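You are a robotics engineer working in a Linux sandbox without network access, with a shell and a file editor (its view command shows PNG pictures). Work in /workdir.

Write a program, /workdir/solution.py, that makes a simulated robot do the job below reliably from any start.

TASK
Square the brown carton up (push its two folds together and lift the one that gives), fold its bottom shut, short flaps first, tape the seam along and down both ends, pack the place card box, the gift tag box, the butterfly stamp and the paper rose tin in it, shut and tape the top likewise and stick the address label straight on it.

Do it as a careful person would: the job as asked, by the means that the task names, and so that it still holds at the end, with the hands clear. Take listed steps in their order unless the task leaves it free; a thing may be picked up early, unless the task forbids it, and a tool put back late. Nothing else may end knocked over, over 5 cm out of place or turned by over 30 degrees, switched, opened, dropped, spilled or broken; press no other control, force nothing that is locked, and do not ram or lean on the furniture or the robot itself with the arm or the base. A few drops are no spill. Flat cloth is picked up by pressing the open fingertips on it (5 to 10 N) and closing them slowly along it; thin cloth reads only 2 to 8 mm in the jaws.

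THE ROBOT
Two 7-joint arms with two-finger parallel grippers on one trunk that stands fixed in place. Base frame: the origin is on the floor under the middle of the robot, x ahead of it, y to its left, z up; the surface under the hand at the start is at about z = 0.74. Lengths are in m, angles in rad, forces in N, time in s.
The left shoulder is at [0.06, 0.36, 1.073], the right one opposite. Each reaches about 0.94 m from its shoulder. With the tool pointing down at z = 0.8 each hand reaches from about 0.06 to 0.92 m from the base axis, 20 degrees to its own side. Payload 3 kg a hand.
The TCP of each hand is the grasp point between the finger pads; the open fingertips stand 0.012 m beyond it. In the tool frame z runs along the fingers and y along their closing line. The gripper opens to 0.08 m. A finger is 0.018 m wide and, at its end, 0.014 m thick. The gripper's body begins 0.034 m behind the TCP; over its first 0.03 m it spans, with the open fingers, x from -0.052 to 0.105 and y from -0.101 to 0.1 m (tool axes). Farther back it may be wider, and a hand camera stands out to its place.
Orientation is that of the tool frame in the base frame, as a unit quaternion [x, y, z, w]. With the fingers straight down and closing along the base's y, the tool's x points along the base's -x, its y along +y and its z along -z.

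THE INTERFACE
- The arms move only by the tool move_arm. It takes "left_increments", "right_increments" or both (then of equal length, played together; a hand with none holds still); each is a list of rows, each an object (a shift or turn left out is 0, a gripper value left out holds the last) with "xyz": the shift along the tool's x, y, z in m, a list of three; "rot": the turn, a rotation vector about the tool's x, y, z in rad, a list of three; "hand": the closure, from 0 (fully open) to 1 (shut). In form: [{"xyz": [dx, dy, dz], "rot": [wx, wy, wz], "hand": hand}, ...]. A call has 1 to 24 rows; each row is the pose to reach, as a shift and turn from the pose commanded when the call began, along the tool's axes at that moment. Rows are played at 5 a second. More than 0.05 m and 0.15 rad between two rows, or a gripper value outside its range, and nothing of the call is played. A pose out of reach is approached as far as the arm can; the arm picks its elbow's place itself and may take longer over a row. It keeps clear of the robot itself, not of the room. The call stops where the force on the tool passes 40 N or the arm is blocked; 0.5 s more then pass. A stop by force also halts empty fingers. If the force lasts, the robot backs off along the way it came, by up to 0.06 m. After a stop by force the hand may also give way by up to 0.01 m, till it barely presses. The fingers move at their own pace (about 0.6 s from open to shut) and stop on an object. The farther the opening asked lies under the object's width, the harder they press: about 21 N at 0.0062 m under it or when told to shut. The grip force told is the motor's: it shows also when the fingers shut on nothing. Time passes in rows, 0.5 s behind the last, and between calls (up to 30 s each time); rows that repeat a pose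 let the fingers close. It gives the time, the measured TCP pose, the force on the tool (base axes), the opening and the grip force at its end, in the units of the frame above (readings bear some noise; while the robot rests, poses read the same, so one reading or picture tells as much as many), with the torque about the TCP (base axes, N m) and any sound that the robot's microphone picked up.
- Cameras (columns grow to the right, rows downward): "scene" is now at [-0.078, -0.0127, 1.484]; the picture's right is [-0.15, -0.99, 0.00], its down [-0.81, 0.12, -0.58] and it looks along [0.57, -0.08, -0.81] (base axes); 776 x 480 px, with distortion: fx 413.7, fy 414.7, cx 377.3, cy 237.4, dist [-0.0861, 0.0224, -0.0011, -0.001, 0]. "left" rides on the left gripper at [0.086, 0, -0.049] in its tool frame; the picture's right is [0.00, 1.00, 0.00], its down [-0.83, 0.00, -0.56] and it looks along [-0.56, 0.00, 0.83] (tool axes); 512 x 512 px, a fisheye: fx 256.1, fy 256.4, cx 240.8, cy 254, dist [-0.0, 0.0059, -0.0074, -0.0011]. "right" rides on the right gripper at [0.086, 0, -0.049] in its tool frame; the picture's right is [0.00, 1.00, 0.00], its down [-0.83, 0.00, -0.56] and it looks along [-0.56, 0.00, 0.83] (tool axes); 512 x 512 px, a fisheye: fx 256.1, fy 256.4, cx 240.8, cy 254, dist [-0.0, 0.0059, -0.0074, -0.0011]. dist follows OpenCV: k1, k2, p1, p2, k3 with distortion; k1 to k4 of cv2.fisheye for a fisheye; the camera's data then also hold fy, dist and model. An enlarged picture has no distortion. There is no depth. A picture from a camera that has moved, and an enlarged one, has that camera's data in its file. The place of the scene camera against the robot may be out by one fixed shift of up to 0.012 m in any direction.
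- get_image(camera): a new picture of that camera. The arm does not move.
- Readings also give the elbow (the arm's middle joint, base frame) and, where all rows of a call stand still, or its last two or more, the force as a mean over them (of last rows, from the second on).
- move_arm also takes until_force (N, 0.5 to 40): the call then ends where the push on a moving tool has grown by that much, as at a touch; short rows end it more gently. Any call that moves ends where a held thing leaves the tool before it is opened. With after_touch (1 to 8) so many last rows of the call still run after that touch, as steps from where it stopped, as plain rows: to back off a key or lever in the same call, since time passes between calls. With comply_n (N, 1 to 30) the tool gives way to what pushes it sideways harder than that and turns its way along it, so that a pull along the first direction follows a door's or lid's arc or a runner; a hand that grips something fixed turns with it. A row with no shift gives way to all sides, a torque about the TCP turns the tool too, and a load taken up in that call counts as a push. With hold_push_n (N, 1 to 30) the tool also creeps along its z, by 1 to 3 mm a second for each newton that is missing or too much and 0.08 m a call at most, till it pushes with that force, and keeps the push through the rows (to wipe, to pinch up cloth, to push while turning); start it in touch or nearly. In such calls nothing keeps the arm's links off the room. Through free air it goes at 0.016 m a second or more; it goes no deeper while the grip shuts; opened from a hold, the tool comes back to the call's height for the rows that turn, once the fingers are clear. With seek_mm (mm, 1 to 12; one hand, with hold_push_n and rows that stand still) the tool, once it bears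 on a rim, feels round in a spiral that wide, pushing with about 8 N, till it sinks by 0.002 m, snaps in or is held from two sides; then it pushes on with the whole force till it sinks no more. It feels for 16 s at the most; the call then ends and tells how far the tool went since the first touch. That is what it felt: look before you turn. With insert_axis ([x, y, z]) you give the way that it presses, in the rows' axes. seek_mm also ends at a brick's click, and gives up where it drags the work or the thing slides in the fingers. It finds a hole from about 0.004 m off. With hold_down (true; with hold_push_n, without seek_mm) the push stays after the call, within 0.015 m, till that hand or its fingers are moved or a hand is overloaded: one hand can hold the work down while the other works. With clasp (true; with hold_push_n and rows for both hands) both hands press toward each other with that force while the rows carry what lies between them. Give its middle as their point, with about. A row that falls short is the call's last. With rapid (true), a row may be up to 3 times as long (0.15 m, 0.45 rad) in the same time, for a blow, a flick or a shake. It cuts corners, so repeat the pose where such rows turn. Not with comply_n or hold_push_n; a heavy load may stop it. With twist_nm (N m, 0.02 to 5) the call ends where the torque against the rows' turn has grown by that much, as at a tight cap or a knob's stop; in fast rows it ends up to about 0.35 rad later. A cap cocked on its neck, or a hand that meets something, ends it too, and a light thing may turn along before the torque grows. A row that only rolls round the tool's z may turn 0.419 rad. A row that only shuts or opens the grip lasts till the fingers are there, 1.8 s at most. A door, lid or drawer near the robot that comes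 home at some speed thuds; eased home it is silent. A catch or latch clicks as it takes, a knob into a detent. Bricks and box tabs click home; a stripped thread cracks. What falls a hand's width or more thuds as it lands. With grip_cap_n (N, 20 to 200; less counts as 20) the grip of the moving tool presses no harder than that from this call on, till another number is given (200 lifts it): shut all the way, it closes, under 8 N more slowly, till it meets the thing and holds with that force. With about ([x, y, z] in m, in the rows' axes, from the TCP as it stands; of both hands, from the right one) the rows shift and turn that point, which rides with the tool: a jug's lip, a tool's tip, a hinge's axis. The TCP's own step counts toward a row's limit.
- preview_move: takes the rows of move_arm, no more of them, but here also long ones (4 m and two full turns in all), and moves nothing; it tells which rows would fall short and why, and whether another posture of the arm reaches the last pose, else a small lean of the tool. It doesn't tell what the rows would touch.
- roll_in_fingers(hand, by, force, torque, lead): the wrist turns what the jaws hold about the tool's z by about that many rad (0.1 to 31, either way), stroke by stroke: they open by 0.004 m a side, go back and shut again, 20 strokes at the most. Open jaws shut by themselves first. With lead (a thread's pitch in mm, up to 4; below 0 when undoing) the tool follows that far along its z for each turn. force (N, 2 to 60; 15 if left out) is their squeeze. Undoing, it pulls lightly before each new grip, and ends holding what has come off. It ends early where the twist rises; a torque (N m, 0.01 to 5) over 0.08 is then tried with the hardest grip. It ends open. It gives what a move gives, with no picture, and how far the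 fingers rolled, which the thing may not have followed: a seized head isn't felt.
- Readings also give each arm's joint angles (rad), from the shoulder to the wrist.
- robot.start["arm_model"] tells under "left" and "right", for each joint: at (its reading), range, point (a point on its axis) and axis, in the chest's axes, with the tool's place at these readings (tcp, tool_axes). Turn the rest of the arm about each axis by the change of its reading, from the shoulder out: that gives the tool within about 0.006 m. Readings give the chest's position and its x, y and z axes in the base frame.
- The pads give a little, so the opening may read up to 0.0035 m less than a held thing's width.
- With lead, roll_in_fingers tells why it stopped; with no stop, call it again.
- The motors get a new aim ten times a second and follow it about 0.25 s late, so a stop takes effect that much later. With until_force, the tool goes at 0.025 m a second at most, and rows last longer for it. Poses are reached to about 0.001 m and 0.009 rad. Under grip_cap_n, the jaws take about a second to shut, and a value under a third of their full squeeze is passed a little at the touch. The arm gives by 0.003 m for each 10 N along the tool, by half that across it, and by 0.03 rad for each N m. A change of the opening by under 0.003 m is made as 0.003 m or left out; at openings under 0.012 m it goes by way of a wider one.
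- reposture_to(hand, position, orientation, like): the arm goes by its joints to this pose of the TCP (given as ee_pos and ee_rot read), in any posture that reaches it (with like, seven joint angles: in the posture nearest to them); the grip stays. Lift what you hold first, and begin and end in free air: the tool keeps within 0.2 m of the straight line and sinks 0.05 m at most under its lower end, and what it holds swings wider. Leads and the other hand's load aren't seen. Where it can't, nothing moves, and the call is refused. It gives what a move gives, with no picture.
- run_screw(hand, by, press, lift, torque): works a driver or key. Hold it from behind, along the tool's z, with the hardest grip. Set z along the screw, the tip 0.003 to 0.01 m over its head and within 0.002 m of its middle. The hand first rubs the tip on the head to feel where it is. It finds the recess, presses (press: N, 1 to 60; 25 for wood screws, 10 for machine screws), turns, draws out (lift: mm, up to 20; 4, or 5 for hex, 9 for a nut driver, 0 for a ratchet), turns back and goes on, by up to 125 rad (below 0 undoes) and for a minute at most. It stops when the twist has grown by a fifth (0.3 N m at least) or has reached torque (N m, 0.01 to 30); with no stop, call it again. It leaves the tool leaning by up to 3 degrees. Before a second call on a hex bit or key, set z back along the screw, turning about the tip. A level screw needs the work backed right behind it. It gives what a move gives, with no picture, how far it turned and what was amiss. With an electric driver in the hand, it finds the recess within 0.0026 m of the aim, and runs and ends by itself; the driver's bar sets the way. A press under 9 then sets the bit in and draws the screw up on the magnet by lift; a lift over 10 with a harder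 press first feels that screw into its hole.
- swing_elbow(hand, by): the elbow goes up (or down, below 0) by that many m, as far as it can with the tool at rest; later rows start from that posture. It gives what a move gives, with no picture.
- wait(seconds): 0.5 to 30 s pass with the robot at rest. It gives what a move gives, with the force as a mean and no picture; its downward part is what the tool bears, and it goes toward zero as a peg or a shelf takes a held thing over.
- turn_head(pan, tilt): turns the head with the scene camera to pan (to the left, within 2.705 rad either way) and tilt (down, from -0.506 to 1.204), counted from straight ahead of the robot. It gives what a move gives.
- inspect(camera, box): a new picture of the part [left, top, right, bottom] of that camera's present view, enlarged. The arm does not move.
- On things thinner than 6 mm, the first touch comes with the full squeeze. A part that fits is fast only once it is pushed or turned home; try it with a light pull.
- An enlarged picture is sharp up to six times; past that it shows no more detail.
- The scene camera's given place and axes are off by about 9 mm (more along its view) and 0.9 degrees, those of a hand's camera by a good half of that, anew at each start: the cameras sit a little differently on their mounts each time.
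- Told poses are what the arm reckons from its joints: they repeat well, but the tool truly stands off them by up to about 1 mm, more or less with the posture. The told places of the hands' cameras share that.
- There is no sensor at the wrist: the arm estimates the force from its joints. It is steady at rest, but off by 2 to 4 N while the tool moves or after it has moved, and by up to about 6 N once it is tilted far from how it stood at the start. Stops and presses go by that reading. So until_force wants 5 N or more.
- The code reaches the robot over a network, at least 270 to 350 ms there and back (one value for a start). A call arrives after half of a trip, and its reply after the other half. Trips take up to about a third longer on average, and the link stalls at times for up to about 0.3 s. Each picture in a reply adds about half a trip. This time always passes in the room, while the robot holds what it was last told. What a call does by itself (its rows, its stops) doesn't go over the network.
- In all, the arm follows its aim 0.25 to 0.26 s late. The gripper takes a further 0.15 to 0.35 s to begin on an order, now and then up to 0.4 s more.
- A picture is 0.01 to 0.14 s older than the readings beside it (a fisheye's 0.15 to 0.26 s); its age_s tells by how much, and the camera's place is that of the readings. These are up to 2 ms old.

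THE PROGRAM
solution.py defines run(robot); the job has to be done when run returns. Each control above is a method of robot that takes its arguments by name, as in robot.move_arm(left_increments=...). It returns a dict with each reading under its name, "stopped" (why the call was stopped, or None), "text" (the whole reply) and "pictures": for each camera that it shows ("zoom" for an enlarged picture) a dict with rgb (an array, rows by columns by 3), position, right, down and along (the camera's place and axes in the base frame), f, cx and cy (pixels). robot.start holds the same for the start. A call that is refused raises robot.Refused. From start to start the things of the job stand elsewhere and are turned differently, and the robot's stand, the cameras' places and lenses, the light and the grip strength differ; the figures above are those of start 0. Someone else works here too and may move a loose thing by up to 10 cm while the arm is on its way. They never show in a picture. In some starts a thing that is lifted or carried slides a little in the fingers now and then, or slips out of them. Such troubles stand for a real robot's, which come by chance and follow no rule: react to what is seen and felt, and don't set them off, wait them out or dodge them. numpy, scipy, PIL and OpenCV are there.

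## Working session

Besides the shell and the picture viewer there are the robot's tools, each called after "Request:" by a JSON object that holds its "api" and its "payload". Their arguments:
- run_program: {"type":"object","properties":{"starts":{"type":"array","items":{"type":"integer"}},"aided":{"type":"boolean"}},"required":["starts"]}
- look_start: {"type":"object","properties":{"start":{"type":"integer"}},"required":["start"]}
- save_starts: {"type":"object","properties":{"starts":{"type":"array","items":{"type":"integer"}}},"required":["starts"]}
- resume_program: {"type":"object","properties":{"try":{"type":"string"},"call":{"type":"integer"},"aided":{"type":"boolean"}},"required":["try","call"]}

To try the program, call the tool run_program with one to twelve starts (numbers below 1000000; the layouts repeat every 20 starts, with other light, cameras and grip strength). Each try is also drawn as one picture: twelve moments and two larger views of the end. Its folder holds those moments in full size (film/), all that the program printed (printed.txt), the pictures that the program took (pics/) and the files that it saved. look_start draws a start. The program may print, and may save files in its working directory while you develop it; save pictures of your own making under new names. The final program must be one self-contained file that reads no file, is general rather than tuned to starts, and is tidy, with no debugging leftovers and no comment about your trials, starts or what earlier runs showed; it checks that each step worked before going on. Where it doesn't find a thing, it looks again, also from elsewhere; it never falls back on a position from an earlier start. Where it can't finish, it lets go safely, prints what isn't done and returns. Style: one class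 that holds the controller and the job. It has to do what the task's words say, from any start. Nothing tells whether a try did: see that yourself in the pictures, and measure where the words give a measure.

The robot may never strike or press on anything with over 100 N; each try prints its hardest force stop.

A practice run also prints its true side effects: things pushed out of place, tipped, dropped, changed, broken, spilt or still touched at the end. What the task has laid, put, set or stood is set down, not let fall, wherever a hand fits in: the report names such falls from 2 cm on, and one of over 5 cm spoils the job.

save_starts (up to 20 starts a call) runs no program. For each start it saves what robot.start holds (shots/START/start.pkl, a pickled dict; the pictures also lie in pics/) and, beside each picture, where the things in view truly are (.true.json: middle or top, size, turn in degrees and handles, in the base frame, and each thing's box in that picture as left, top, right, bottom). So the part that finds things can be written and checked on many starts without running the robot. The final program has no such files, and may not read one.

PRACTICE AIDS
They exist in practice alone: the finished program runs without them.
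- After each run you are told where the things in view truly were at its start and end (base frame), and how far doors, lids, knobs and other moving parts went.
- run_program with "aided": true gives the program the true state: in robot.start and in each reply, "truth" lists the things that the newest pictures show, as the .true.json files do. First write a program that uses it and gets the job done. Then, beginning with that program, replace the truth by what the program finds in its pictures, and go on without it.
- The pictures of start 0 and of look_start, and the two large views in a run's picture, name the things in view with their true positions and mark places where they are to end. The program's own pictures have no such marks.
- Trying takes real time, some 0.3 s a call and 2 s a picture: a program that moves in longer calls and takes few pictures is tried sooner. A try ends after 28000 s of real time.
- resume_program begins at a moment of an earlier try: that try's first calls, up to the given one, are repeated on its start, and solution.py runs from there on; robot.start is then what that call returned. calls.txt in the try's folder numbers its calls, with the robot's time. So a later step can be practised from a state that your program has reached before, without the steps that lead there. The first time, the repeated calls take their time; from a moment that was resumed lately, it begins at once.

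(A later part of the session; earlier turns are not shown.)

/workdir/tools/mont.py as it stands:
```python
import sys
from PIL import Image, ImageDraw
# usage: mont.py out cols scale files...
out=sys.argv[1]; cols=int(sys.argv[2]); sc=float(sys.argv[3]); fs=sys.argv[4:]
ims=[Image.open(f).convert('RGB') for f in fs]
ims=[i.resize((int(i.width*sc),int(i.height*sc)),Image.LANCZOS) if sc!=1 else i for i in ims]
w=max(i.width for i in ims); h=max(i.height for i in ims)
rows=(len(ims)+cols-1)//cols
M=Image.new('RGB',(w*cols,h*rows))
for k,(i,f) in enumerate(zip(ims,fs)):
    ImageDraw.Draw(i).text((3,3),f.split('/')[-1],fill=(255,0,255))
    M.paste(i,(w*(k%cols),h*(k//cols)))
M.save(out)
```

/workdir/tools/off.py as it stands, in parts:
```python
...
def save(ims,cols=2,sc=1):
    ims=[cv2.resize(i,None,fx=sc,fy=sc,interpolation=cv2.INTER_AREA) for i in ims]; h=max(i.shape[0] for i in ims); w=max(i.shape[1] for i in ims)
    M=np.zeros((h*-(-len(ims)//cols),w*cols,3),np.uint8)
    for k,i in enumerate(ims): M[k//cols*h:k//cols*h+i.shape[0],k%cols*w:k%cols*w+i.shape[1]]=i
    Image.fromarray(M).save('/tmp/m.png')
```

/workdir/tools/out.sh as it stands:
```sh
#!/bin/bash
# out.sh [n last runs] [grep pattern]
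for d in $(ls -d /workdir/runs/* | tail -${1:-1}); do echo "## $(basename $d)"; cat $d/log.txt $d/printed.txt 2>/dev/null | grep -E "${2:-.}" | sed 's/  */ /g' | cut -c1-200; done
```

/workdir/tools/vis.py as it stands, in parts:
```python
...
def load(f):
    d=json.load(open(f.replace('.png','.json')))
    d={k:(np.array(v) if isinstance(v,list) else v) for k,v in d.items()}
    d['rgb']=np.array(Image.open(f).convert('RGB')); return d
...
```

Request:
{"api": "run_program", "payload": {"starts": [0,5,9,10,13,3], "aided": true}}

```text
start 0: the program ran to its end; ended at 197 s after 84 calls; force stops 0; side effects: none; picture: runs/074_start0/film.png
truly, at the start (base frame, m): brown carton middle [0.365, 0.015, 0.742], turned -88.0 degrees; place card box middle [0.489, 0.374, 0.762], turned -8.0 degrees; brown carton inside top [0.32, 0.013, 0.818], turned -88.0 degrees; gift tag box middle [0.582, 0.364, 0.76], turned -8.0 degrees; butterfly stamp middle [0.471, 0.243, 0.759], turned -3.0 degrees; paper rose tin middle [0.564, 0.23, 0.762], turned -8.0 degrees; address label middle [0.439, -0.511, 0.815], turned -108.0 degrees; carton leaflet middle [0.714, -0.14, 0.873], turned -89.0 degrees; brown carton back top flap middle [0.458, -0.133, 0.751], turned to 0.0 degrees (shut 90.0, open 0.0); order board middle [0.527, 0.306, 0.743], turned -8.0 degrees; brown carton front top flap middle [0.453, 0.017, 0.742], turned to 0.0 degrees (shut 90.0, open 0.0); red parcel tape gun middle [0.403, -0.317, 0.769], turned 3.0 degrees; brown carton left top flap middle [0.448, 0.052, 0.748], turned to 0.0 degrees (shut 90.0, open 0.0); brown carton back wall middle [0.369, -0.135, 0.751], turned to 178.0 degrees (shut 90.0, open 0.0); brown carton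 left wall middle [0.363, 0.05, 0.748], turned to 2.0 degrees (shut 90.0, open 0.0); brown carton back bottom flap middle [0.28, -0.138, 0.751], turned to 0.0 degrees (shut 90.0, open 0.0)
truly, at the end (base frame, m): brown carton middle [0.395, -0.023, 0.742], turned -98.0 degrees; place card box middle [0.489, 0.374, 0.762], turned -8.0 degrees; gift tag box middle [0.582, 0.364, 0.76], turned -8.0 degrees; butterfly stamp middle [0.471, 0.243, 0.759], turned -3.0 degrees; paper rose tin middle [0.564, 0.23, 0.762], turned -8.0 degrees; address label middle [0.439, -0.511, 0.815], turned -108.0 degrees; brown carton left wall middle [0.408, 0.07, 0.817], turned to 76.0 degrees (shut 90.0, open 0.0); brown carton right wall middle [0.376, -0.152, 0.816], turned to 76.0 degrees (shut 90.0, open 0.0); brown carton left bottom flap middle [0.324, 0.082, 0.817], turned to 0.0 degrees (shut 90.0, open 0.0); brown carton right bottom flap middle [0.292, -0.139, 0.816], turned to -0.0 degrees (shut 90.0, open 0.0); brown carton left top flap middle [0.492, 0.057, 0.817], turned to 0.0 degrees (shut 90.0, open 0.0); brown carton right top flap middle [0.46, -0.164, 0.816], turned to -0.0 degrees (shut 90.0, open 0.0); brown carton back wall middle [0.389, -0.059, 0.891], turned to 104.0 degrees (shut 90.0, open 0.0); brown carton back bottom flap middle [0.301, -0.046, 0.891], turned to 0.0 degrees (shut 90.0, open 0.0); brown carton back top flap middle [0.477, -0.072, 0.891], turned to 0.0 degrees (shut 90.0, open 0.0); brown carton front bottom flap middle [0.307, -0.01, 0.742], turned to 0.1 degrees (shut 90.0, open 0.0)
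truly, parts that move: brown carton back top flap turns from 90 (shut) to 0 (open) degrees: 0 at the start, 0 to 0 on the way, 0 at the end; brown carton front top flap turns from 90 (shut) to 0 (open) degrees: 0 at the start, 0 to 0.1 on the way, 0.1 at the end; brown carton left top flap turns from 90 (shut) to 0 (open) degrees: 0 at the start, 0 to 0 on the way, 0 at the end; brown carton back wall turns from 90 (shut) to 0 (open) degrees: 178 at the start, 45 to 178 on the way, 104 at the end; brown carton left wall turns from 90 (shut) to 0 (open) degrees: 2 at the start, 2 to 135 on the way, 76 at the end; brown carton back bottom flap turns from 90 (shut) to 0 (open) degrees: 0 at the start, 0 to 0 on the way, 0 at the end; brown carton right top flap turns from 90 (shut) to 0 (open) degrees: -0 at the start, -0 to -0 on the way, -0 at the end; brown carton right wall turns from 90 (shut) to 0 (open) degrees: 2 at the start, 2 to 135 on the way, 76 at the end

start 5: the program ran to its end; ended at 1132 s after 505 calls; force stops 0; side effects: none; picture: runs/074_start5/film.png
truly, at the start (base frame, m): brown carton middle [0.494, 0.221, 0.742], turned -97.0 degrees; place card box middle [0.544, 0.445, 0.762], turned -170.0 degrees; brown carton inside top [0.449, 0.227, 0.818], turned -97.0 degrees; gift tag box middle [0.452, 0.427, 0.76], turned -170.0 degrees; butterfly stamp middle [0.522, 0.576, 0.759], turned -165.0 degrees; paper rose tin middle [0.429, 0.56, 0.762], turned -170.0 degrees; address label middle [0.433, -0.347, 0.815], turned -128.0 degrees; brown carton back wall middle [0.476, 0.073, 0.751], turned to 178.0 degrees (shut 90.0, open 0.0); brown carton back top flap middle [0.564, 0.062, 0.751], turned to 0.0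 degrees (shut 90.0, open 0.0); brown carton back bottom flap middle [0.387, 0.083, 0.751], turned to 0.0 degrees (shut 90.0, open 0.0); order board middle [0.488, 0.499, 0.743], turned -170.0 degrees; red parcel tape gun middle [0.504, -0.174, 0.769], turned 10.0 degrees; brown carton front top flap middle [0.582, 0.211, 0.742], turned to 0.0 degrees (shut 90.0, open 0.0); brown carton front bottom flap middle [0.405, 0.232, 0.742], turned to 0.0 degrees (shut 90.0, open 0.0); brown carton left wall middle [0.498, 0.256, 0.748], turned to 2.0 degrees (shut 90.0, open 0.0); brown carton left top flap middle [0.582, 0.246, 0.748], turned to 0.0 degrees (shut 90.0, open 0.0)
truly, at the end (base frame, m): brown carton middle [0.559, 0.146, 0.792], turned -106.0 degrees; paper rose tin middle [0.472, 0.169, 0.819], turned 12.0 degrees; address label middle [0.433, -0.347, 0.815], turned -128.0 degrees; label feeder middle [0.454, -0.363, 0.777], turned -128.0 degrees; brown carton left top flap middle [0.505, 0.237, 0.839], turned to 90.1 degrees (shut 90.0, open 0.0); brown carton left wall middle [0.514, 0.274, 0.792], turned to 88.9 degrees (shut 90.0, open 0.0); red parcel tape gun middle [0.516, -0.144, 0.769], turned 16.0 degrees; brown carton front top flap middle [0.522, 0.157, 0.843], turned to 90.3 degrees (shut 90.0, open 0.0); brown carton back top flap middle [0.447, 0.175, 0.843], turned to 90.3 degrees (shut 90.0, open 0.0); order board middle [0.488, 0.499, 0.743], turned -170.0 degrees; carton leaflet middle [0.797, 0.157, 0.873], turned -86.0 degrees; brown carton back wall middle [0.41, 0.185, 0.792], turned to 91.1 degrees (shut 90.0, open 0.0); brown carton right top flap middle [0.464, 0.095, 0.839], turned to 90.0 degrees (shut 90.0, open 0.0); brown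 carton right wall middle [0.454, 0.058, 0.792], turned to 88.9 degrees (shut 90.0, open 0.0); brown carton front bottom flap middle [0.522, 0.157, 0.742], turned to 90.0 degrees (shut 90.0, open 0.0); brown carton back bottom flap middle [0.447, 0.175, 0.742], turned to 90.0 degrees (shut 90.0, open 0.0)
truly, parts that move: brown carton back wall turns from 90 (shut) to 0 (open) degrees: 178 at the start, 45.2 to 178 on the way, 91.1 at the end; brown carton back top flap turns from 90 (shut) to 0 (open) degrees: 0 at the start, -86.1 to 90.3 on the way, 90.3 at the end; brown carton back bottom flap turns from 90 (shut) to 0 (open) degrees: 0 at the start, 0 to 90.3 on the way, 90 at the end; brown carton front top flap turns from 90 (shut) to 0 (open) degrees: 0 at the start, -88.7 to 90.3 on the way, 90.3 at the end; brown carton front bottom flap turns from 90 (shut) to 0 (open) degrees: 0 at the start, 0 to 90.3 on the way, 90 at the end; brown carton left wall turns from 90 (shut) to 0 (open) degrees: 2 at the start, 2 to 134.8 on the way, 88.9 at the end; brown carton left top flap turns from 90 (shut) to 0 (open) degrees: 0 at the start, 0 to 169.8 on the way, 90.1 at the end; brown carton left bottom flap turns from 90 (shut) to 0 (open) degrees: 0 at the start, 0 to 172 on the way, 89.7 at the end

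start 9: the program ran to its end; ended at 1157 s after 512 calls; force stops 0; side effects: none; picture: runs/074_start9/film.png
truly, at the start (base frame, m): brown carton middle [0.539, 0.087, 0.742], turned -99.0 degrees; place card box middle [0.575, 0.316, 0.762], turned 173.0 degrees; brown carton inside top [0.495, 0.094, 0.818], turned -99.0 degrees; gift tag box middle [0.482, 0.324, 0.76], turned 173.0 degrees; butterfly stamp middle [0.591, 0.447, 0.759], turned 178.0 degrees; paper rose tin middle [0.498, 0.458, 0.762], turned 173.0 degrees; address label middle [0.521, -0.459, 0.815], turned -68.0 degrees; carton leaflet middle [0.795, 0.106, 0.873], turned -99.0 degrees; brown carton back top flap middle [0.603, -0.076, 0.751], turned to 0.0 degrees (shut 90.0, open 0.0); brown carton front top flap middle [0.627, 0.072, 0.742], turned to 0.0 degrees (shut 90.0, open 0.0); brown carton left top flap middle [0.629, 0.108, 0.748], turned to 0.0 degrees (shut 90.0, open 0.0); brown carton back wall middle [0.515, -0.061, 0.751], turned to 178.0 degrees (shut 90.0, open 0.0); order board middle [0.536, 0.383, 0.743], turned 173.0 degrees; brown carton left wall middle [0.545, 0.121, 0.748], turned to 2.0 degrees (shut 90.0, open 0.0); brown carton back bottom flap middle [0.427, -0.047, 0.751], turned to 0.0 degrees (shut 90.0, open 0.0); brown carton front bottom flap middle [0.451, 0.101, 0.742], turned to 0.0 degrees (shut 90.0, open 0.0)
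truly, at the end (base frame, m): brown carton middle [0.592, 0.079, 0.792], turned -108.0 degrees; brown carton inside top [0.519, 0.102, 0.748], turned -108.0 degrees; paper rose tin middle [0.509, 0.098, 0.819], turned -11.0 degrees; address label middle [0.552, 0.093, 0.845], turned -17.0 degrees; label feeder middle [0.545, -0.449, 0.777], turned -68.0 degrees; brown carton left top flap middle [0.542, 0.17, 0.839], turned to 90.0 degrees (shut 90.0, open 0.0); red parcel tape gun middle [0.54, -0.269, 0.769], turned 3.0 degrees; order board middle [0.536, 0.383, 0.743], turned 173.0 degrees; brown carton left wall middle [0.553, 0.207, 0.792], turned to 88.4 degrees (shut 90.0, open 0.0); brown carton front top flap middle [0.556, 0.091, 0.843], turned to 90.3 degrees (shut 90.0, open 0.0); brown carton back top flap middle [0.481, 0.11, 0.843], turned to 90.2 degrees (shut 90.0, open 0.0); brown carton back wall middle [0.445, 0.122, 0.792], turned to 91.6 degrees (shut 90.0, open 0.0); carton leaflet middle [0.795, 0.106, 0.873], turned -99.0 degrees
truly, parts that move: brown carton back top flap turns from 90 (shut) to 0 (open) degrees: 0 at the start, -86.5 to 90.4 on the way, 90.2 at the end; brown carton front top flap turns from 90 (shut) to 0 (open) degrees: 0 at the start, -86.3 to 90.3 on the way, 90.3 at the end; brown carton left top flap turns from 90 (shut) to 0 (open) degrees: 0 at the start, 0 to 159.2 on the way, 90 at the end; brown carton back wall turns from 90 (shut) to 0 (open) degrees: 178 at the start, 45.1 to 178 on the way, 91.6 at the end; brown carton left wall turns from 90 (shut) to 0 (open) degrees: 2 at the start, 2 to 134.9 on the way, 88.4 at the end; brown carton back bottom flap turns from 90 (shut) to 0 (open) degrees: 0 at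 the start, 0 to 90.3 on the way, 90 at the end; brown carton front bottom flap turns from 90 (shut) to 0 (open) degrees: 0 at the start, 0 to 90.3 on the way, 90 at the end; brown carton left bottom flap turns from 90 (shut) to 0 (open) degrees: 0 at the start, 0 to 171.7 on the way, 89.7 at the end

start 10: the program ran to its end; ended at 303 s after 133 calls; force stops 1, the hardest at 40 N; side effects: carton front bottom is still touched; oc gun is still touched; picture: runs/074_start10/film.png
truly, at the start (base frame, m): brown carton middle [0.439, 0.207, 0.742], turned -79.0 degrees; place card box middle [0.639, 0.53, 0.762], turned -140.0 degrees; brown carton inside top [0.395, 0.198, 0.818], turned -79.0 degrees; gift tag box middle [0.569, 0.467, 0.76], turned -140.0 degrees; butterfly stamp middle [0.554, 0.631, 0.759], turned -135.0 degrees; paper rose tin middle [0.482, 0.57, 0.762], turned -140.0 degrees; address label middle [0.406, -0.306, 0.815], turned -82.0 degrees; brown carton back wall middle [0.468, 0.06, 0.751], turned to 178.0 degrees (shut 90.0, open 0.0); brown carton back top flap middle [0.555, 0.077, 0.751], turned to -0.0 degrees (shut 90.0, open 0.0); brown carton back bottom flap middle [0.381, 0.042, 0.751], turned to 0.0 degrees (shut 90.0, open 0.0); carton leaflet middle [0.705, 0.156, 0.873], turned -89.0 degrees; order board middle [0.563, 0.547, 0.743], turned -140.0 degrees; brown carton front top flap middle [0.526, 0.224, 0.742], turned to 0.0 degrees (shut 90.0, open 0.0); brown carton left wall middle [0.432, 0.241, 0.748], turned to 2.0 degrees (shut 90.0, open 0.0); brown carton front bottom flap middle [0.352, 0.189, 0.742], turned to 0.0 degrees (shut 90.0, open 0.0); brown carton left top flap middle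 [0.515, 0.258, 0.748], turned to 0.0 degrees (shut 90.0, open 0.0)
truly, at the end (base frame, m): brown carton middle [0.357, 0.228, 0.866], turned -105.0 degrees; place card box middle [0.639, 0.53, 0.762], turned -140.0 degrees; brown carton inside top [0.432, 0.208, 0.911], turned -105.0 degrees; gift tag box middle [0.569, 0.467, 0.76], turned -140.0 degrees; butterfly stamp middle [0.554, 0.631, 0.759], turned -135.0 degrees; paper rose tin middle [0.482, 0.57, 0.762], turned -140.0 degrees; address label middle [0.406, -0.306, 0.815], turned -82.0 degrees; brown carton left bottom flap middle [0.449, 0.277, 0.912], turned to 91.6 degrees (shut 90.0, open 0.0); red parcel tape gun middle [0.344, -0.132, 1.007], turned 75.0 degrees; brown carton left wall middle [0.46, 0.314, 0.866], turned to 88.0 degrees (shut 90.0, open 0.0); brown carton front bottom flap middle [0.394, 0.218, 0.917], turned to 90.3 degrees (shut 90.0, open 0.0); brown carton back bottom flap middle [0.468, 0.193, 0.917], turned to 90.3 degrees (shut 90.0, open 0.0); brown carton back wall middle [0.505, 0.184, 0.866], turned to 92.0 degrees (shut 90.0, open 0.0); brown carton right bottom flap middle [0.414, 0.134, 0.913], turned to 90.4 degrees (shut 90.0, open 0.0); brown carton left top flap middle [0.46, 0.314, 0.782], turned to 0.0 degrees (shut 90.0, open 0.0); brown carton front top flap middle [0.358, 0.227, 0.778], turned to 1.3 degrees (shut 90.0, open 0.0)
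truly, parts that move: brown carton back wall turns from 90 (shut) to 0 (open) degrees: 178 at the start, 45.6 to 178 on the way, 92 at the end; brown carton back top flap turns from 90 (shut) to 0 (open) degrees: -0 at the start, -0.2 to 1.2 on the way, 1.1 at the end; brown carton back bottom flap turns from 90 (shut) to 0 (open) degrees: 0 at the start, 0 to 90.3 on the way, 90.3 at the end; brown carton front top flap turns from 90 (shut) to 0 (open) degrees: 0 at the start, 0 to 1.3 on the way, 1.3 at the end; brown carton left wall turns from 90 (shut) to 0 (open) degrees: 2 at the start, 2 to 134.4 on the way, 88 at the end; brown carton front bottom flap turns from 90 (shut) to 0 (open) degrees: 0 at the start, 0 to 90.4 on the way, 90.3 at the end; brown carton left top flap turns from 90 (shut) to 0 (open) degrees: 0 at the start, 0 to 0 on the way, 0 at the end; brown carton right bottom flap turns from 90 (shut) to 0 (open) degrees: -0 at the start, -0 to 161.9 on the way, 90.4 at the end

start 13: the program ran to its end; ended at 269 s after 121 calls; force stops 0; side effects: carton back bottom is still touched; carton front bottom is still touched; oc gun is still touched; picture: runs/074_start13/film.png
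truly, at the start (base frame, m): brown carton middle [0.416, 0.106, 0.742], turned -80.0 degrees; place card box middle [0.405, 0.375, 0.762], turned 122.0 degrees; brown carton inside top [0.372, 0.098, 0.818], turned -80.0 degrees; gift tag box middle [0.353, 0.454, 0.76], turned 122.0 degrees; butterfly stamp middle [0.518, 0.445, 0.759], turned 127.0 degrees; paper rose tin middle [0.468, 0.525, 0.762], turned 122.0 degrees; address label middle [0.459, -0.399, 0.815], turned -115.0 degrees; carton leaflet middle [0.748, 0.004, 0.873], turned -98.0 degrees; order board middle [0.433, 0.448, 0.743], turned 122.0 degrees; brown carton back top flap middle [0.531, -0.026, 0.751], turned to 0.0 degrees (shut 90.0, open 0.0); brown carton back wall middle [0.443, -0.042, 0.751], turned to 178.0 degrees (shut 90.0, open 0.0); brown carton front top flap middle [0.504, 0.122, 0.742], turned to 0.0 degrees (shut 90.0, open 0.0); brown carton left top flap middle [0.493, 0.156, 0.748], turned to 0.0 degrees (shut 90.0, open 0.0); red parcel tape gun middle [0.443, -0.21, 0.769], turned -6.0 degrees; brown carton left wall middle [0.41, 0.14, 0.748], turned to 2.0 degrees (shut 90.0, open 0.0); brown carton back bottom flap middle [0.356, -0.058, 0.751], turned to 0.0 degrees (shut 90.0, open 0.0)
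truly, at the end (base frame, m): brown carton middle [0.435, 0.118, 0.866], turned -104.0 degrees; place card box middle [0.405, 0.375, 0.762], turned 122.0 degrees; brown carton inside top [0.51, 0.099, 0.911], turned -104.0 degrees; gift tag box middle [0.353, 0.454, 0.76], turned 122.0 degrees; butterfly stamp middle [0.518, 0.445, 0.759], turned 127.0 degrees; paper rose tin middle [0.468, 0.525, 0.762], turned 122.0 degrees; address label middle [0.459, -0.399, 0.815], turned -115.0 degrees; brown carton left bottom flap middle [0.526, 0.167, 0.913], turned to 90.0 degrees (shut 90.0, open 0.0); red parcel tape gun middle [0.459, -0.212, 1.042], turned -11.0 degrees; brown carton front bottom flap middle [0.472, 0.108, 0.917], turned to 90.3 degrees (shut 90.0, open 0.0); brown carton left wall middle [0.537, 0.204, 0.866], turned to 87.4 degrees (shut 90.0, open 0.0); brown carton back bottom flap middle [0.545, 0.083, 0.917], turned to 90.3 degrees (shut 90.0, open 0.0); brown carton back wall middle [0.582, 0.073, 0.866], turned to 92.6 degrees (shut 90.0, open 0.0); brown carton right bottom flap middle [0.492, 0.024, 0.913], turned to 90.0 degrees (shut 90.0, open 0.0); brown carton left top flap middle [0.537, 0.204, 0.781], turned to 0.0 degrees (shut 90.0, open 0.0); brown carton front top flap middle [0.436, 0.117, 0.778], turned to 1.2 degrees (shut 90.0, open 0.0)
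truly, parts that move: brown carton back top flap turns from 90 (shut) to 0 (open) degrees: 0 at the start, 0 to 1.3 on the way, 0.4 at the end; brown carton back wall turns from 90 (shut) to 0 (open) degrees: 178 at the start, 45.8 to 178 on the way, 92.6 at the end; brown carton front top flap turns from 90 (shut) to 0 (open) degrees: 0 at the start, 0 to 1.2 on the way, 1.2 at the end; brown carton left top flap turns from 90 (shut) to 0 (open) degrees: 0 at the start, 0 to 0 on the way, 0 at the end; brown carton left wall turns from 90 (shut) to 0 (open) degrees: 2 at the start, 2 to 134.2 on the way, 87.4 at the end; brown carton back bottom flap turns from 90 (shut) to 0 (open) degrees: 0 at the start, 0 to 90.3 on the way, 90.3 at the end; brown carton right bottom flap turns from 90 (shut) to 0 (open) degrees: -0 at the start, -0 to 169.9 on the way, 90 at the end; brown carton right top flap turns from 90 (shut) to 0 (open) degrees: -0 at the start, -0 to -0 on the way, -0 at the end

start 3: the program ran to its end; ended at 970 s after 452 calls; force stops 0; side effects: carton front top is still touched; picture: runs/074_start3/film.png
truly, at the start (base frame, m): brown carton middle [0.606, 0.066, 0.742], turned -86.0 degrees; place card box middle [0.649, 0.363, 0.762], turned 68.0 degrees; brown carton inside top [0.562, 0.063, 0.818], turned -86.0 degrees; gift tag box middle [0.681, 0.451, 0.76], turned 68.0 degrees; butterfly stamp middle [0.771, 0.313, 0.759], turned 73.0 degrees; paper rose tin middle [0.806, 0.401, 0.762], turned 68.0 degrees; address label middle [0.58, -0.53, 0.815], turned -54.0 degrees; brown carton back bottom flap middle [0.528, -0.089, 0.751], turned to 0.0 degrees (shut 90.0, open 0.0); brown carton back wall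 middle [0.616, -0.083, 0.751], turned to 178.0 degrees (shut 90.0, open 0.0); brown carton front bottom flap middle [0.518, 0.06, 0.742], turned to 0.0 degrees (shut 90.0, open 0.0); brown carton back top flap middle [0.705, -0.078, 0.751], turned to 0.0 degrees (shut 90.0, open 0.0); brown carton left bottom flap middle [0.519, 0.095, 0.748], turned to 0.0 degrees (shut 90.0, open 0.0); brown carton left wall middle [0.604, 0.101, 0.748], turned to 2.0 degrees (shut 90.0, open 0.0); red parcel tape gun middle [0.657, -0.336, 0.769], turned 0.0 degrees; brown carton front top flap middle [0.695, 0.072, 0.742], turned to 0.0 degrees (shut 90.0, open 0.0); brown carton left top flap middle [0.689, 0.107, 0.748], turned to 0.0 degrees (shut 90.0, open 0.0)
truly, at the end (base frame, m): brown carton middle [0.638, 0.031, 0.792], turned -107.0 degrees; paper rose tin middle [0.547, 0.054, 0.819], turned -39.0 degrees; address label middle [0.58, -0.53, 0.815], turned -54.0 degrees; brown carton left top flap middle [0.587, 0.12, 0.839], turned to 90.0 degrees (shut 90.0, open 0.0); brown carton back top flap middle [0.526, 0.059, 0.843], turned to 90.3 degrees (shut 90.0, open 0.0); brown carton front top flap middle [0.602, 0.042, 0.843], turned to 90.3 degrees (shut 90.0, open 0.0); brown carton left wall middle [0.597, 0.157, 0.792], turned to 87.5 degrees (shut 90.0, open 0.0); brown carton back wall middle [0.49, 0.07, 0.792], turned to 92.5 degrees (shut 90.0, open 0.0); brown carton back bottom flap middle [0.526, 0.059, 0.742], turned to 90.0 degrees (shut 90.0, open 0.0); brown carton right top flap middle [0.541, -0.02, 0.839], turned to 90.2 degrees (shut 90.0, open 0.0); red parcel tape gun middle [0.643, -0.38, 0.769], turned 8.0 degrees; brown carton right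 wall middle [0.531, -0.056, 0.792], turned to 87.5 degrees (shut 90.0, open 0.0); label feeder middle [0.601, -0.514, 0.777], turned -54.0 degrees; order board middle [0.724, 0.383, 0.743], turned 68.0 degrees; carton leaflet middle [0.912, -0.005, 0.873], turned -79.0 degrees
truly, parts that move: brown carton back bottom flap turns from 90 (shut) to 0 (open) degrees: 0 at the start, 0 to 90.3 on the way, 90 at the end; brown carton back wall turns from 90 (shut) to 0 (open) degrees: 178 at the start, 45.3 to 178 on the way, 92.5 at the end; brown carton front bottom flap turns from 90 (shut) to 0 (open) degrees: 0 at the start, 0 to 90.3 on the way, 90 at the end; brown carton back top flap turns from 90 (shut) to 0 (open) degrees: 0 at the start, -88.7 to 90.3 on the way, 90.3 at the end; brown carton left bottom flap turns from 90 (shut) to 0 (open) degrees: 0 at the start, 0 to 164.4 on the way, 89.7 at the end; brown carton left wall turns from 90 (shut) to 0 (open) degrees: 2 at the start, 2 to 134.7 on the way, 87.5 at the end; brown carton front top flap turns from 90 (shut) to 0 (open) degrees: 0 at the start, -86.6 to 90.3 on the way, 90.3 at the end; brown carton left top flap turns from 90 (shut) to 0 (open) degrees: 0 at the start, 0 to 168.3 on the way, 90 at the end
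```

```bash
cd /workdir; tools/out.sh 6 'PREVIEW|FAIL|Error|False|STOP|LABEL|^right \[|^left \[|INHAND|open_folds:7[0-9]*5 ' | cut -c1-330
```

```text
## 074_start0
 #21 PREVIEW ['right_increments'] ['run', 'square_up', 'slide_gun'] right hand would fall short: row 2, 3 (row 2: joint 4 at its end (1 is at the shoulder); short by 0.021 m and 0.0 rad; another postu
 #58 open_folds:785 l[ 1.3 7. -0.6] 0.048 r[-1.2 -6.2 1.1] 0.048 rw29 
 #74 PREVIEW ['right_increments'] ['run', 'stand_up', 'roll_over'] right hand would fall short: row 18, 19, 20 (row 18: joint 2, 5 at its end (1 is at the shoulder); short by 0.016 m and 0.105 rad; an
 #76 PREVIEW ['right_increments'] ['run', 'stand_up', 'roll_over'] right hand would fall short: row 18, 19, 20 (row 18: joint 2, 5 at its end (1 is at the shoulder); short by 0.016 m and 0.105 rad; an
 #78 PREVIEW ['right_increments'] ['run', 'stand_up', 'roll_over'] right hand would fall short: row 18, 19, 20 (row 18: joint 2, 5 at its end (1 is at the shoulder); short by 0.016 m and 0.105 rad; an
 #83 STOP stopped in row 4 (right hand): the arm was blocked (forearm on something outside); the commanded pose is now the measure ['stand_up', 'roll_over', 'play', 'move']
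FAILED at call 83
 raise RuntimeError(stopped or f'the {short[0]} hand fell short of its pose')
RuntimeError: stopped in row 4 (right hand): the arm was blocked (forearm on something outside); the commanded pose is now the measured one
left [0.402 0.099 0.892] [ 2.2 3.2 -1.1] [ 0.09 0.3 0.09 2.61 1.65 1.44 -0.56]
right [ 0.356 -0.201 0.894] [-1.7 -0.2 1.6] [-1.54 1.52 0.89 2.51 -2.79 -0.42 -3.33]
## 074_start10
 #44 open_folds:785 l[ 2.8 7.2 -1.5] 0.049 r[-1.6 -7.6 1.6] 0.048 rw2 
 #100 INHAND gun [ 21. -17. 26. -56. -0. -27.] tilt 0 gap 0.0218 take_gun
 #132 STOP stopped in row 4 (right hand): the force on the tool passed its limit at 40 N (the readings are from after the stop); th ['stroke', 'roll', 'play', 'move']
FAILED at call 132
 raise RuntimeError(stopped or f'the {short[0]} hand fell short of its pose')
RuntimeError: stopped in row 4 (right hand): the force on the tool passed its limit at 40 N (the readings are from after the stop); the commanded pose is now the measured one
left [0.448 0.273 0.933] [ 0.5 -2.4 -0.3] [-1.67 1.21 1.63 2.6 -0.93 1.05 -1.08]
right [ 0.343 -0.168 1.002] [-1.6 1.7 -4.4] [-1.51 1.37 1.49 2.59 -0.08 1.22 -3.04]
## 074_start13
 #57 open_folds:785 l[ 0.2 6.5 -2.5] 0.048 r[-1.5 -6.3 -0.8] 0.048 rw29 
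 #113 INHAND gun [ 24. -17. 26. -54. -0. -26.] tilt 0 gap 0.0218 take_gun
FAILED at call 120
 raise RuntimeError(stopped or f'the {short[0]} hand fell short of its pose')
RuntimeError: the right hand fell short of its pose
left [0.528 0.162 0.933] [-1.3 -0.2 11.9] [-1.18 1.05 1.49 2.32 -0.83 0.89 -0.99]
right [ 0.422 -0.223 1.051] [-1.4 -2.7 -6.1] [-0.65 -0.51 0.96 2.38 -2.86 -0.57 0.34]
## 074_start3
 #29 open_folds:785 l[-1.8 7.1 -0.4] 0.048 r[-1. -5.3 2.8] 0.048 rw2 
 #97 INHAND gun [ 24. -18. 27. -54. -1. -25.] tilt 0 gap 0.0218 take_gun
 #173 INHAND gun [ 23. -17. 27. -54. -0. -26.] tilt 0 gap 0.0218 take_gun
 #270 INHAND place card box [-17. -0. 6.] tilt 0 gap 0.0538 pack
 #274 STOP stopped in row 8 (left hand): the force on the tool changed by as much as was asked; the commanded pose now lies on the ['<lambda>', 'pack', 'play', 'move']
 #284 INHAND gift tag box [-4. -1. 9.] tilt 0 gap 0.0488 pack
 #298 INHAND butterfly stamp [-3. 1. 9.] tilt 0 gap 0.0495 pack
 #312 INHAND paper rose tin [-1. -0. 12.] tilt 0 gap 0.0503 pack
 #345 INHAND gun [ 24. -17. 27. -54. -0. -25.] tilt 0 gap 0.0218 take_gun
 #423 INHAND gun [ 23. -17. 27. -54. -0. -26.] tilt 0 gap 0.0218 take_gun
 #451 STOP stopped in row 22 (right hand): the held thing left the tool; the commanded pose is now the measured one ['tape_half', 'put_gun_down', 'hover', 'move']
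FAILED at call 451
 raise RuntimeError(stopped or f'the {short[0]} hand fell short of its pose')
RuntimeError: stopped in row 22 (right hand): the held thing left the tool; the commanded pose is now the measured one
left [0.579 0.115 0.86 ] [ 0.4 -0.4 0.6] [-0.9 1.23 1.3 2.08 -1. 0.9 -0.97]
right [ 0.619 -0.341 0.923] [-0.5 -0.8 1.9] [-2.59 -0.23 2.61 2.54 -0.18 -0.19 -2.8 ]
## 074_start5
 #45 open_folds:785 l[ 1.5 8.1 -1.4] 0.048 r[-1.5 -8.2 0.6] 0.048 rw2 
 #113 INHAND gun [ 22. -16. 26. -55. 1. -26.] tilt 0 gap 0.0220 take_gun
 #188 INHAND gun [ 24. -17. 26. -54. 0. -26.] tilt 0 gap 0.0220 take_gun
 #284 INHAND place card box [-18. 0. 4.] tilt 0 gap 0.0536 pack
 #288 STOP stopped in row 8 (left hand): the force on the tool changed by as much as was asked; the commanded pose now lies on the ['<lambda>', 'pack', 'play', 'move']
 #298 INHAND gift tag box [-3. 1. 10.] tilt 0 gap 0.0488 pack
 #302 STOP stopped in row 8 (left hand): the force on the tool changed by as much as was asked; the commanded pose now lies on the ['<lambda>', 'pack', 'play', 'move']
 #312 INHAND butterfly stamp [-5. -1. 7.] tilt 0 gap 0.0496 pack
 #316 STOP stopped in row 8 (left hand): the force on the tool changed by as much as was asked; the commanded pose now lies on the ['<lambda>', 'pack', 'play', 'move']
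 #332 INHAND paper rose tin [-1. 0. 13.] tilt 0 gap 0.0500 pack
 #365 INHAND gun [ 24. -17. 26. -55. 0. -25.] tilt 0 gap 0.0220 take_gun
 #444 INHAND gun [ 22. -17. 26. -55. 1. -27.] tilt 0 gap 0.0220 take_gun
 #490 PREVIEW ['right_increments'] ['<module>', 'run', 'stick_label'] right hand would fall short: row 1, 2 (row 1: the arm would meet the robot's body; short by 0.122 m and 0.0 rad; another posture o
 #492 PREVIEW ['right_increments'] ['<module>', 'run', 'stick_label'] right hand would fall short: row 1, 2 (row 1: the arm would meet the robot's body; short by 0.122 m and 0.0 rad; another posture o
 #494 PREVIEW ['right_increments'] ['<module>', 'run', 'stick_label'] right hand would fall short: row 1 (row 1: joint 2, 4 at its end (1 is at the shoulder); short by 0.09 m and 0.0 rad; another post
 #496 PREVIEW ['right_increments'] ['<module>', 'run', 'stick_label'] right hand would fall short: row 1, 2 (row 1: the arm would meet the robot's body; short by 0.111 m and 0.0 rad; another posture o
 #498 PREVIEW ['right_increments'] ['<module>', 'run', 'stick_label'] right hand would fall short: row 1, 2 (row 1: the arm would meet the robot's body; short by 0.109 m and 0.0 rad; another posture o
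 #500 PREVIEW ['right_increments'] ['<module>', 'run', 'stick_label'] right hand would fall short: row 1 (row 1: joint 2, 4 at its end (1 is at the shoulder); short by 0.09 m and 0.0 rad; another post
 #502 PREVIEW ['right_increments'] ['<module>', 'run', 'stick_label'] right hand would fall short: row 1, 2 (row 1: the arm would meet the robot's body; short by 0.11 m and 0.0 rad; another posture of
FAILED at call 504
 self.hover(place, self.at_label(-0.072, -0.004), 0.05, 0.032, AT_LABEL)
 raise RuntimeError(stopped or f'the {short[0]} hand fell short of its pose')
RuntimeError: the right hand fell short of its pose
left [0.6 0.4 1.08] [ 0.2 -0.2 1. ] [-1.58 0.56 1.7 2.04 -0.58 1.24 0.35]
right [ 0.369 -0.298 0.992] [-1.9 0. 0.1] [-2.2 0.93 2.54 3.03 -1.26 1.1 0.3 ]
## 074_start9
 #44 open_folds:785 l[ 2.8 6.8 -0.2] 0.048 r[-1.6 -5.5 -0.3] 0.048 rw2 
 #112 INHAND gun [ 21. -17. 26. -55. 0. -26.] tilt 1 gap 0.0218 take_gun
 #187 INHAND gun [ 23. -17. 26. -54. -0. -26.] tilt 0 gap 0.0218 take_gun
 #283 INHAND place card box [-19. -0. 5.] tilt 0 gap 0.0540 pack
 #287 STOP stopped in row 8 (left hand): the force on the tool changed by as much as was asked; the commanded pose now lies on the ['<lambda>', 'pack', 'play', 'move']
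 #297 INHAND gift tag box [-5. -0. 9.] tilt 0 gap 0.0488 pack
 #301 STOP stopped in row 8 (left hand): the force on the tool changed by as much as was asked; the commanded pose now lies on the ['<lambda>', 'pack', 'play', 'move']
 #311 INHAND butterfly stamp [-4. 0. 10.] tilt 0 gap 0.0496 pack
 #315 STOP stopped in row 8 (left hand): the force on the tool changed by as much as was asked; the commanded pose now lies on the ['<lambda>', 'pack', 'play', 'move']
 #325 INHAND paper rose tin [-4. -0. 12.] tilt 0 gap 0.0504 pack
 #358 INHAND gun [ 24. -17. 26. -55. 1. -26.] tilt 0 gap 0.0220 take_gun
 #437 INHAND gun [ 21. -18. 26. -56. -0. -27.] tilt 0 gap 0.0220 take_gun
LABEL off [-1. -4. 2.] yaw 1.0 [0.845, 0.846]
```

View /workdir/runs/074_start9/film.png

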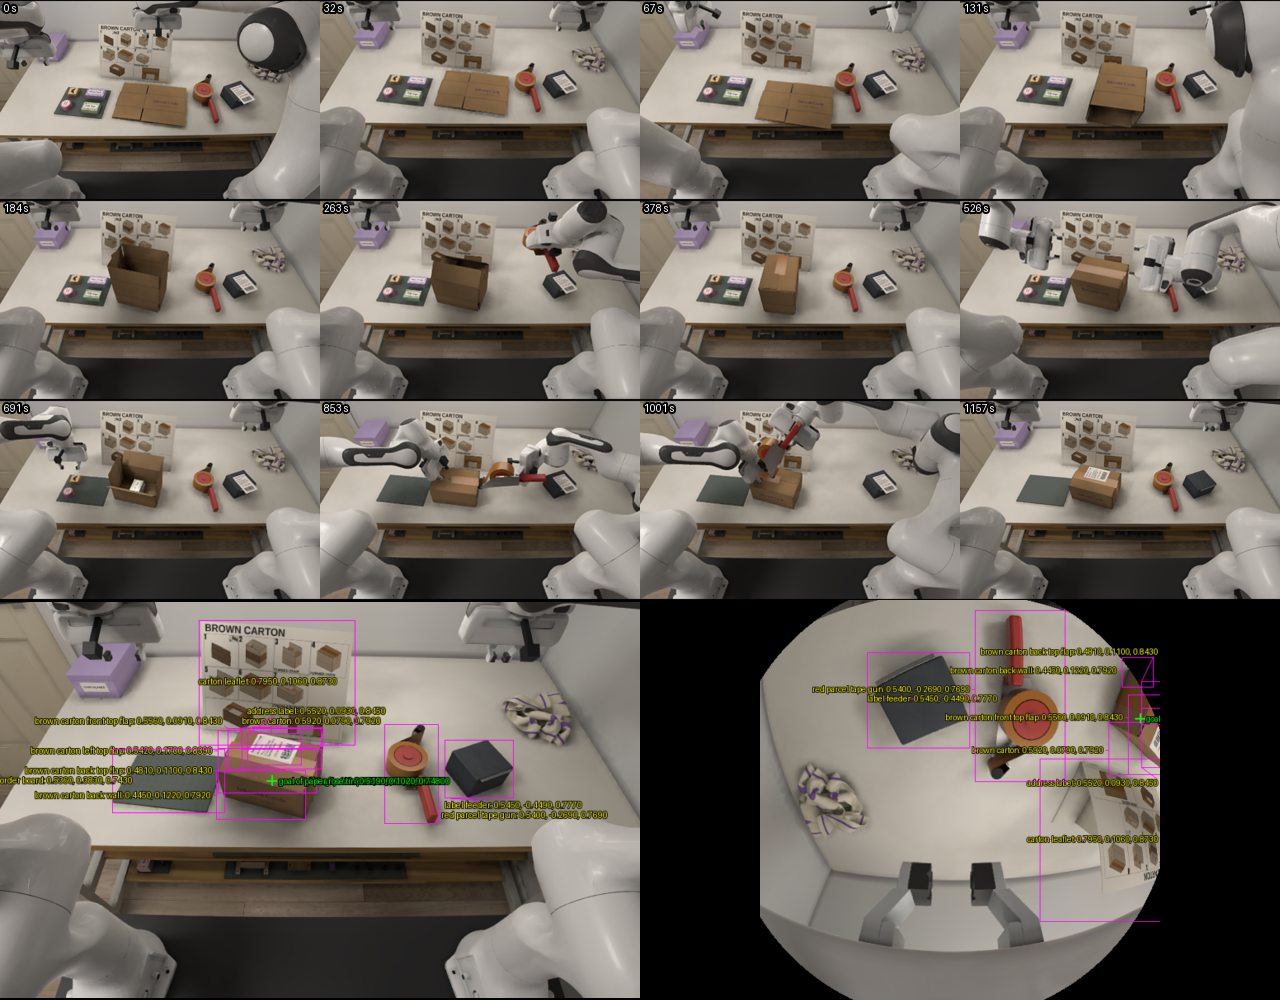

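```bash
cd /workdir; cat > /tmp/a.py <<'E'
exec(open('/workdir/tools/off.py').read())
ims=[]
for r in ('074_start9','074_start5','074_start3'):
    fs=sorted(glob.glob('/workdir/runs/%s/look_bare*.pkl'%r),key=lambda f:int(f.split('_')[-1][:-4]))
    for f in fs:
        p,places,truth,_,_=pickle.load(open(f,'rb')); ims.append(p['rgb'][40:440,60:430])
save(ims,4,0.85)
E
python3 /tmp/a.py; cp /tmp/m.png /tmp/m2.png
```

```text
(no output)
```

View /tmp/m2.png

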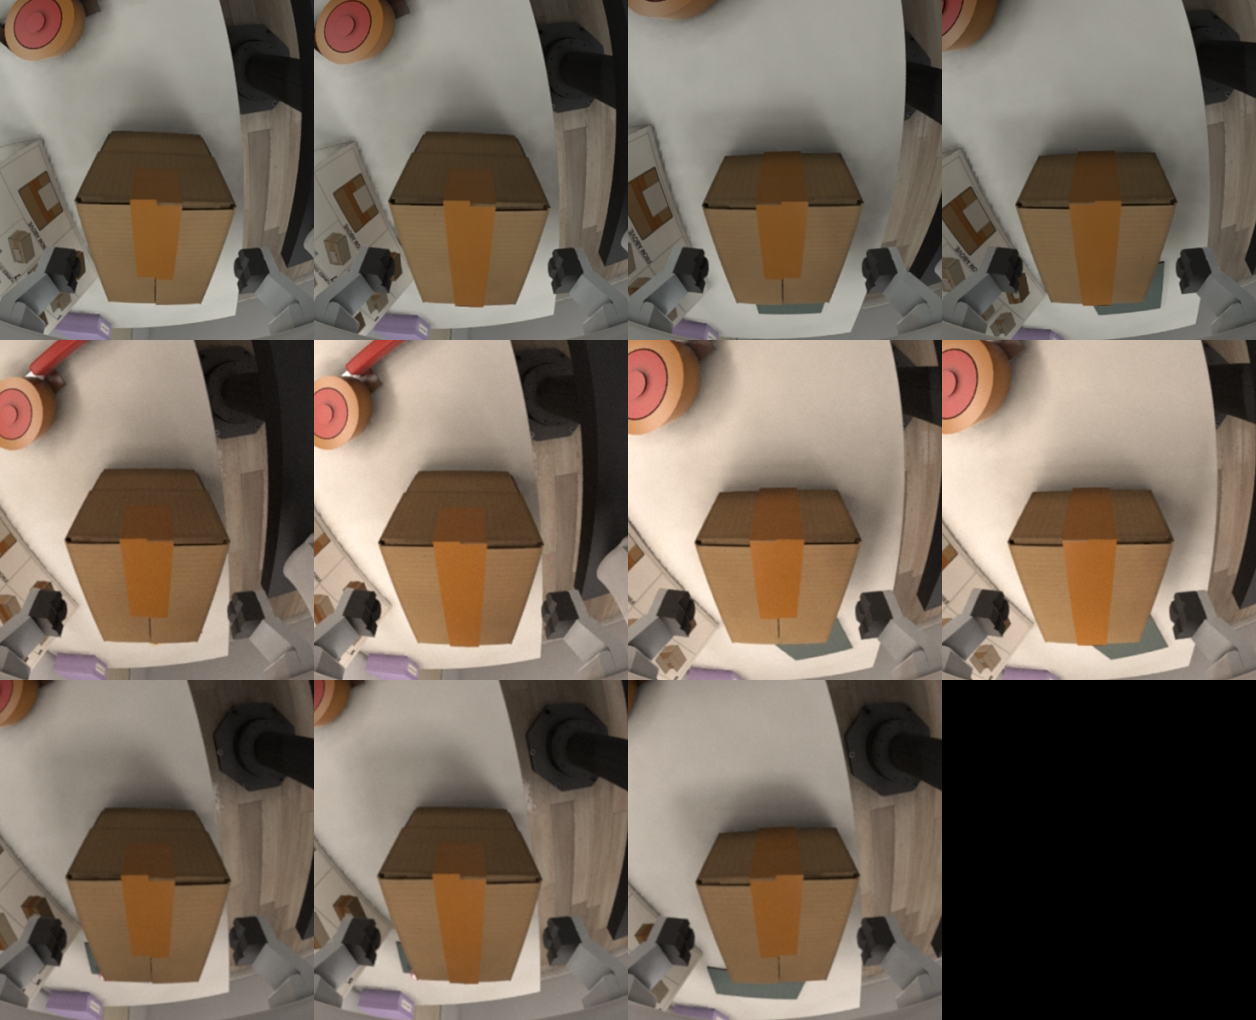

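```bash
cd /workdir; ls runs/074_start10/film | tail -4; python3 tools/mont.py /tmp/m.png 2 0.8 $(ls runs/074_start10/film/* | tail -3) $(ls runs/074_start0/film/* | tail -3 | head -1); grep -E "repose|PREVIEW" runs/074_start0/log.txt | cut -c1-420; tail -32 runs/074_start10/log.txt | grep -E "#|==" | cut -c1-200; grep -E "repose" runs/074_start13/log.txt | tail -3
```

```text
08_186s.png
09_225s.png
10_282s.png
11_303s.png
  #20 repose right ['slide_gun', 'grasp'] True [-2.   1.4  2.2  2.8 -0.9  1.6  0.8]
  #21 PREVIEW ['right_increments'] ['run', 'square_up', 'slide_gun'] right hand would fall short: row 2, 3 (row 2: joint 4 at its end (1 is at the shoulder); short by 0.021 m and 0.0 rad; another posture of the arm reaches the last pose)
  #22 repose right ['slide_gun', 'grasp'] True [-0.4 -0.9  0.4  2.8  0.4  1.2 -0.3]
  #34 repose left ['slide_flat', 'approach'] True [ 0.2 -0.5  0.5  2.6  0.3  1.   2.1]
  #36 repose right ['slide_flat', 'approach'] True [ 0.1 -0.7  0.3  2.7  0.2  1.1  1.8]
  #49 repose left ['open_folds', 'approach'] True [ 0.2 -0.4  0.3  2.6  0.3  1.   1.7]
  #51 repose right ['open_folds', 'approach'] True [ 0.  -0.8  0.3  2.8  0.4  1.1  1.7]
  #71 repose left ['roll_over', 'approach'] True [ 0.1 -0.2  0.1  2.7  1.6  1.5 -0.2]
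  #73 repose right ['roll_over', 'approach'] True [-1.7  1.6  1.7  2.7  2.8 -0.4 -2. ]
  #74 PREVIEW ['right_increments'] ['run', 'stand_up', 'roll_over'] right hand would fall short: row 18, 19, 20 (row 18: joint 2, 5 at its end (1 is at the shoulder); short by 0.016 m and 0.105 rad; another posture of the arm reaches the last pose)
  #75 repose right ['roll_over', 'approach'] True [ 1.4 -1.7 -1.4  2.7  2.6 -0.4 -1.8]
  #76 PREVIEW ['right_increments'] ['run', 'stand_up', 'roll_over'] right hand would fall short: row 18, 19, 20 (row 18: joint 2, 5 at its end (1 is at the shoulder); short by 0.016 m and 0.105 rad; another posture of the arm reaches the last pose)
  #77 repose right ['roll_over', 'approach'] True [ 1.4 -1.7 -1.4  2.7  2.6 -0.4 -1.8]
  #78 PREVIEW ['right_increments'] ['run', 'stand_up', 'roll_over'] right hand would fall short: row 18, 19, 20 (row 18: joint 2, 5 at its end (1 is at the shoulder); short by 0.016 m and 0.105 rad; another posture of the arm reaches the last pose)
  #79 repose right ['roll_over', 'approach'] True [-1.7  1.3  1.4  2.7 -2.7 -0.4 -2.9]
  #121 stroke:1024 r[-1.7  1.2 -1.7] 0.022 bbf90 btf1 fbf90 ftf1 lbf91 rbf90 rw88 
  #123 stroke:1024 r[-1.5  1.  -3.4] 0.022 bbf90 btf1 fbf90 ftf1 lbf91 rbf90 rw88 
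  #124 stroke:1024 r[-1.9 -1.4 -3.3] 0.022 bbf90 btf1 fbf90 ftf1 lbf91 rbf90 rw88 
  #125 stroke:1024 r[-3.1 -3.7 -3.5] 0.022 bbf90 btf1 fbf90 ftf1 lbf91 rbf90 rw88 
  #127 stroke:1024 r[-3.4 -4.5 -3.5] 0.022 bbf90 btf1 fbf90 ftf1 lbf91 rbf90 rw88 
  #129 stroke:1025 r[-3.3 -6.3 -1.3] 0.022 bbf90 btf1 fbf90 ftf1 lbf91 rbf90 rw88 
  #130 stroke:1026 r[-3.8 -5.8 -1.8] 0.022 bbf90 btf1 fbf90 ftf1 lbf91 rbf90 rw88 
  #131 stroke:1027 r[-1.4  2.5 -2.9] 0.022 bbf90 btf1 fbf90 ftf1 lbf91 rbf90 rw88 
  #132 STOP stopped in row 4 (right hand): the force on the tool passed its limit at 40 N (the readings are from after the stop); th ['stroke', 'roll', 'play', 'move']
  #132 stroke:1028 r[-1.6  1.7 -4.4] 0.022 bbf90 btf1 fbf90 ftf1 lbf91 rbf90 rw88 
  #70 repose left ['roll_over', 'approach'] True [-0.7  0.1  0.5  2.4  1.3  1.7 -0.1]
  #72 repose right ['roll_over', 'approach'] True [ 0.1 -0.2  0.2  2.7  2.1  1.2 -0.2]
  #105 repose right ['take_gun', 'grasp'] True [-1.7  1.2  2.2  2.8 -1.4  1.3 -1.6]
```

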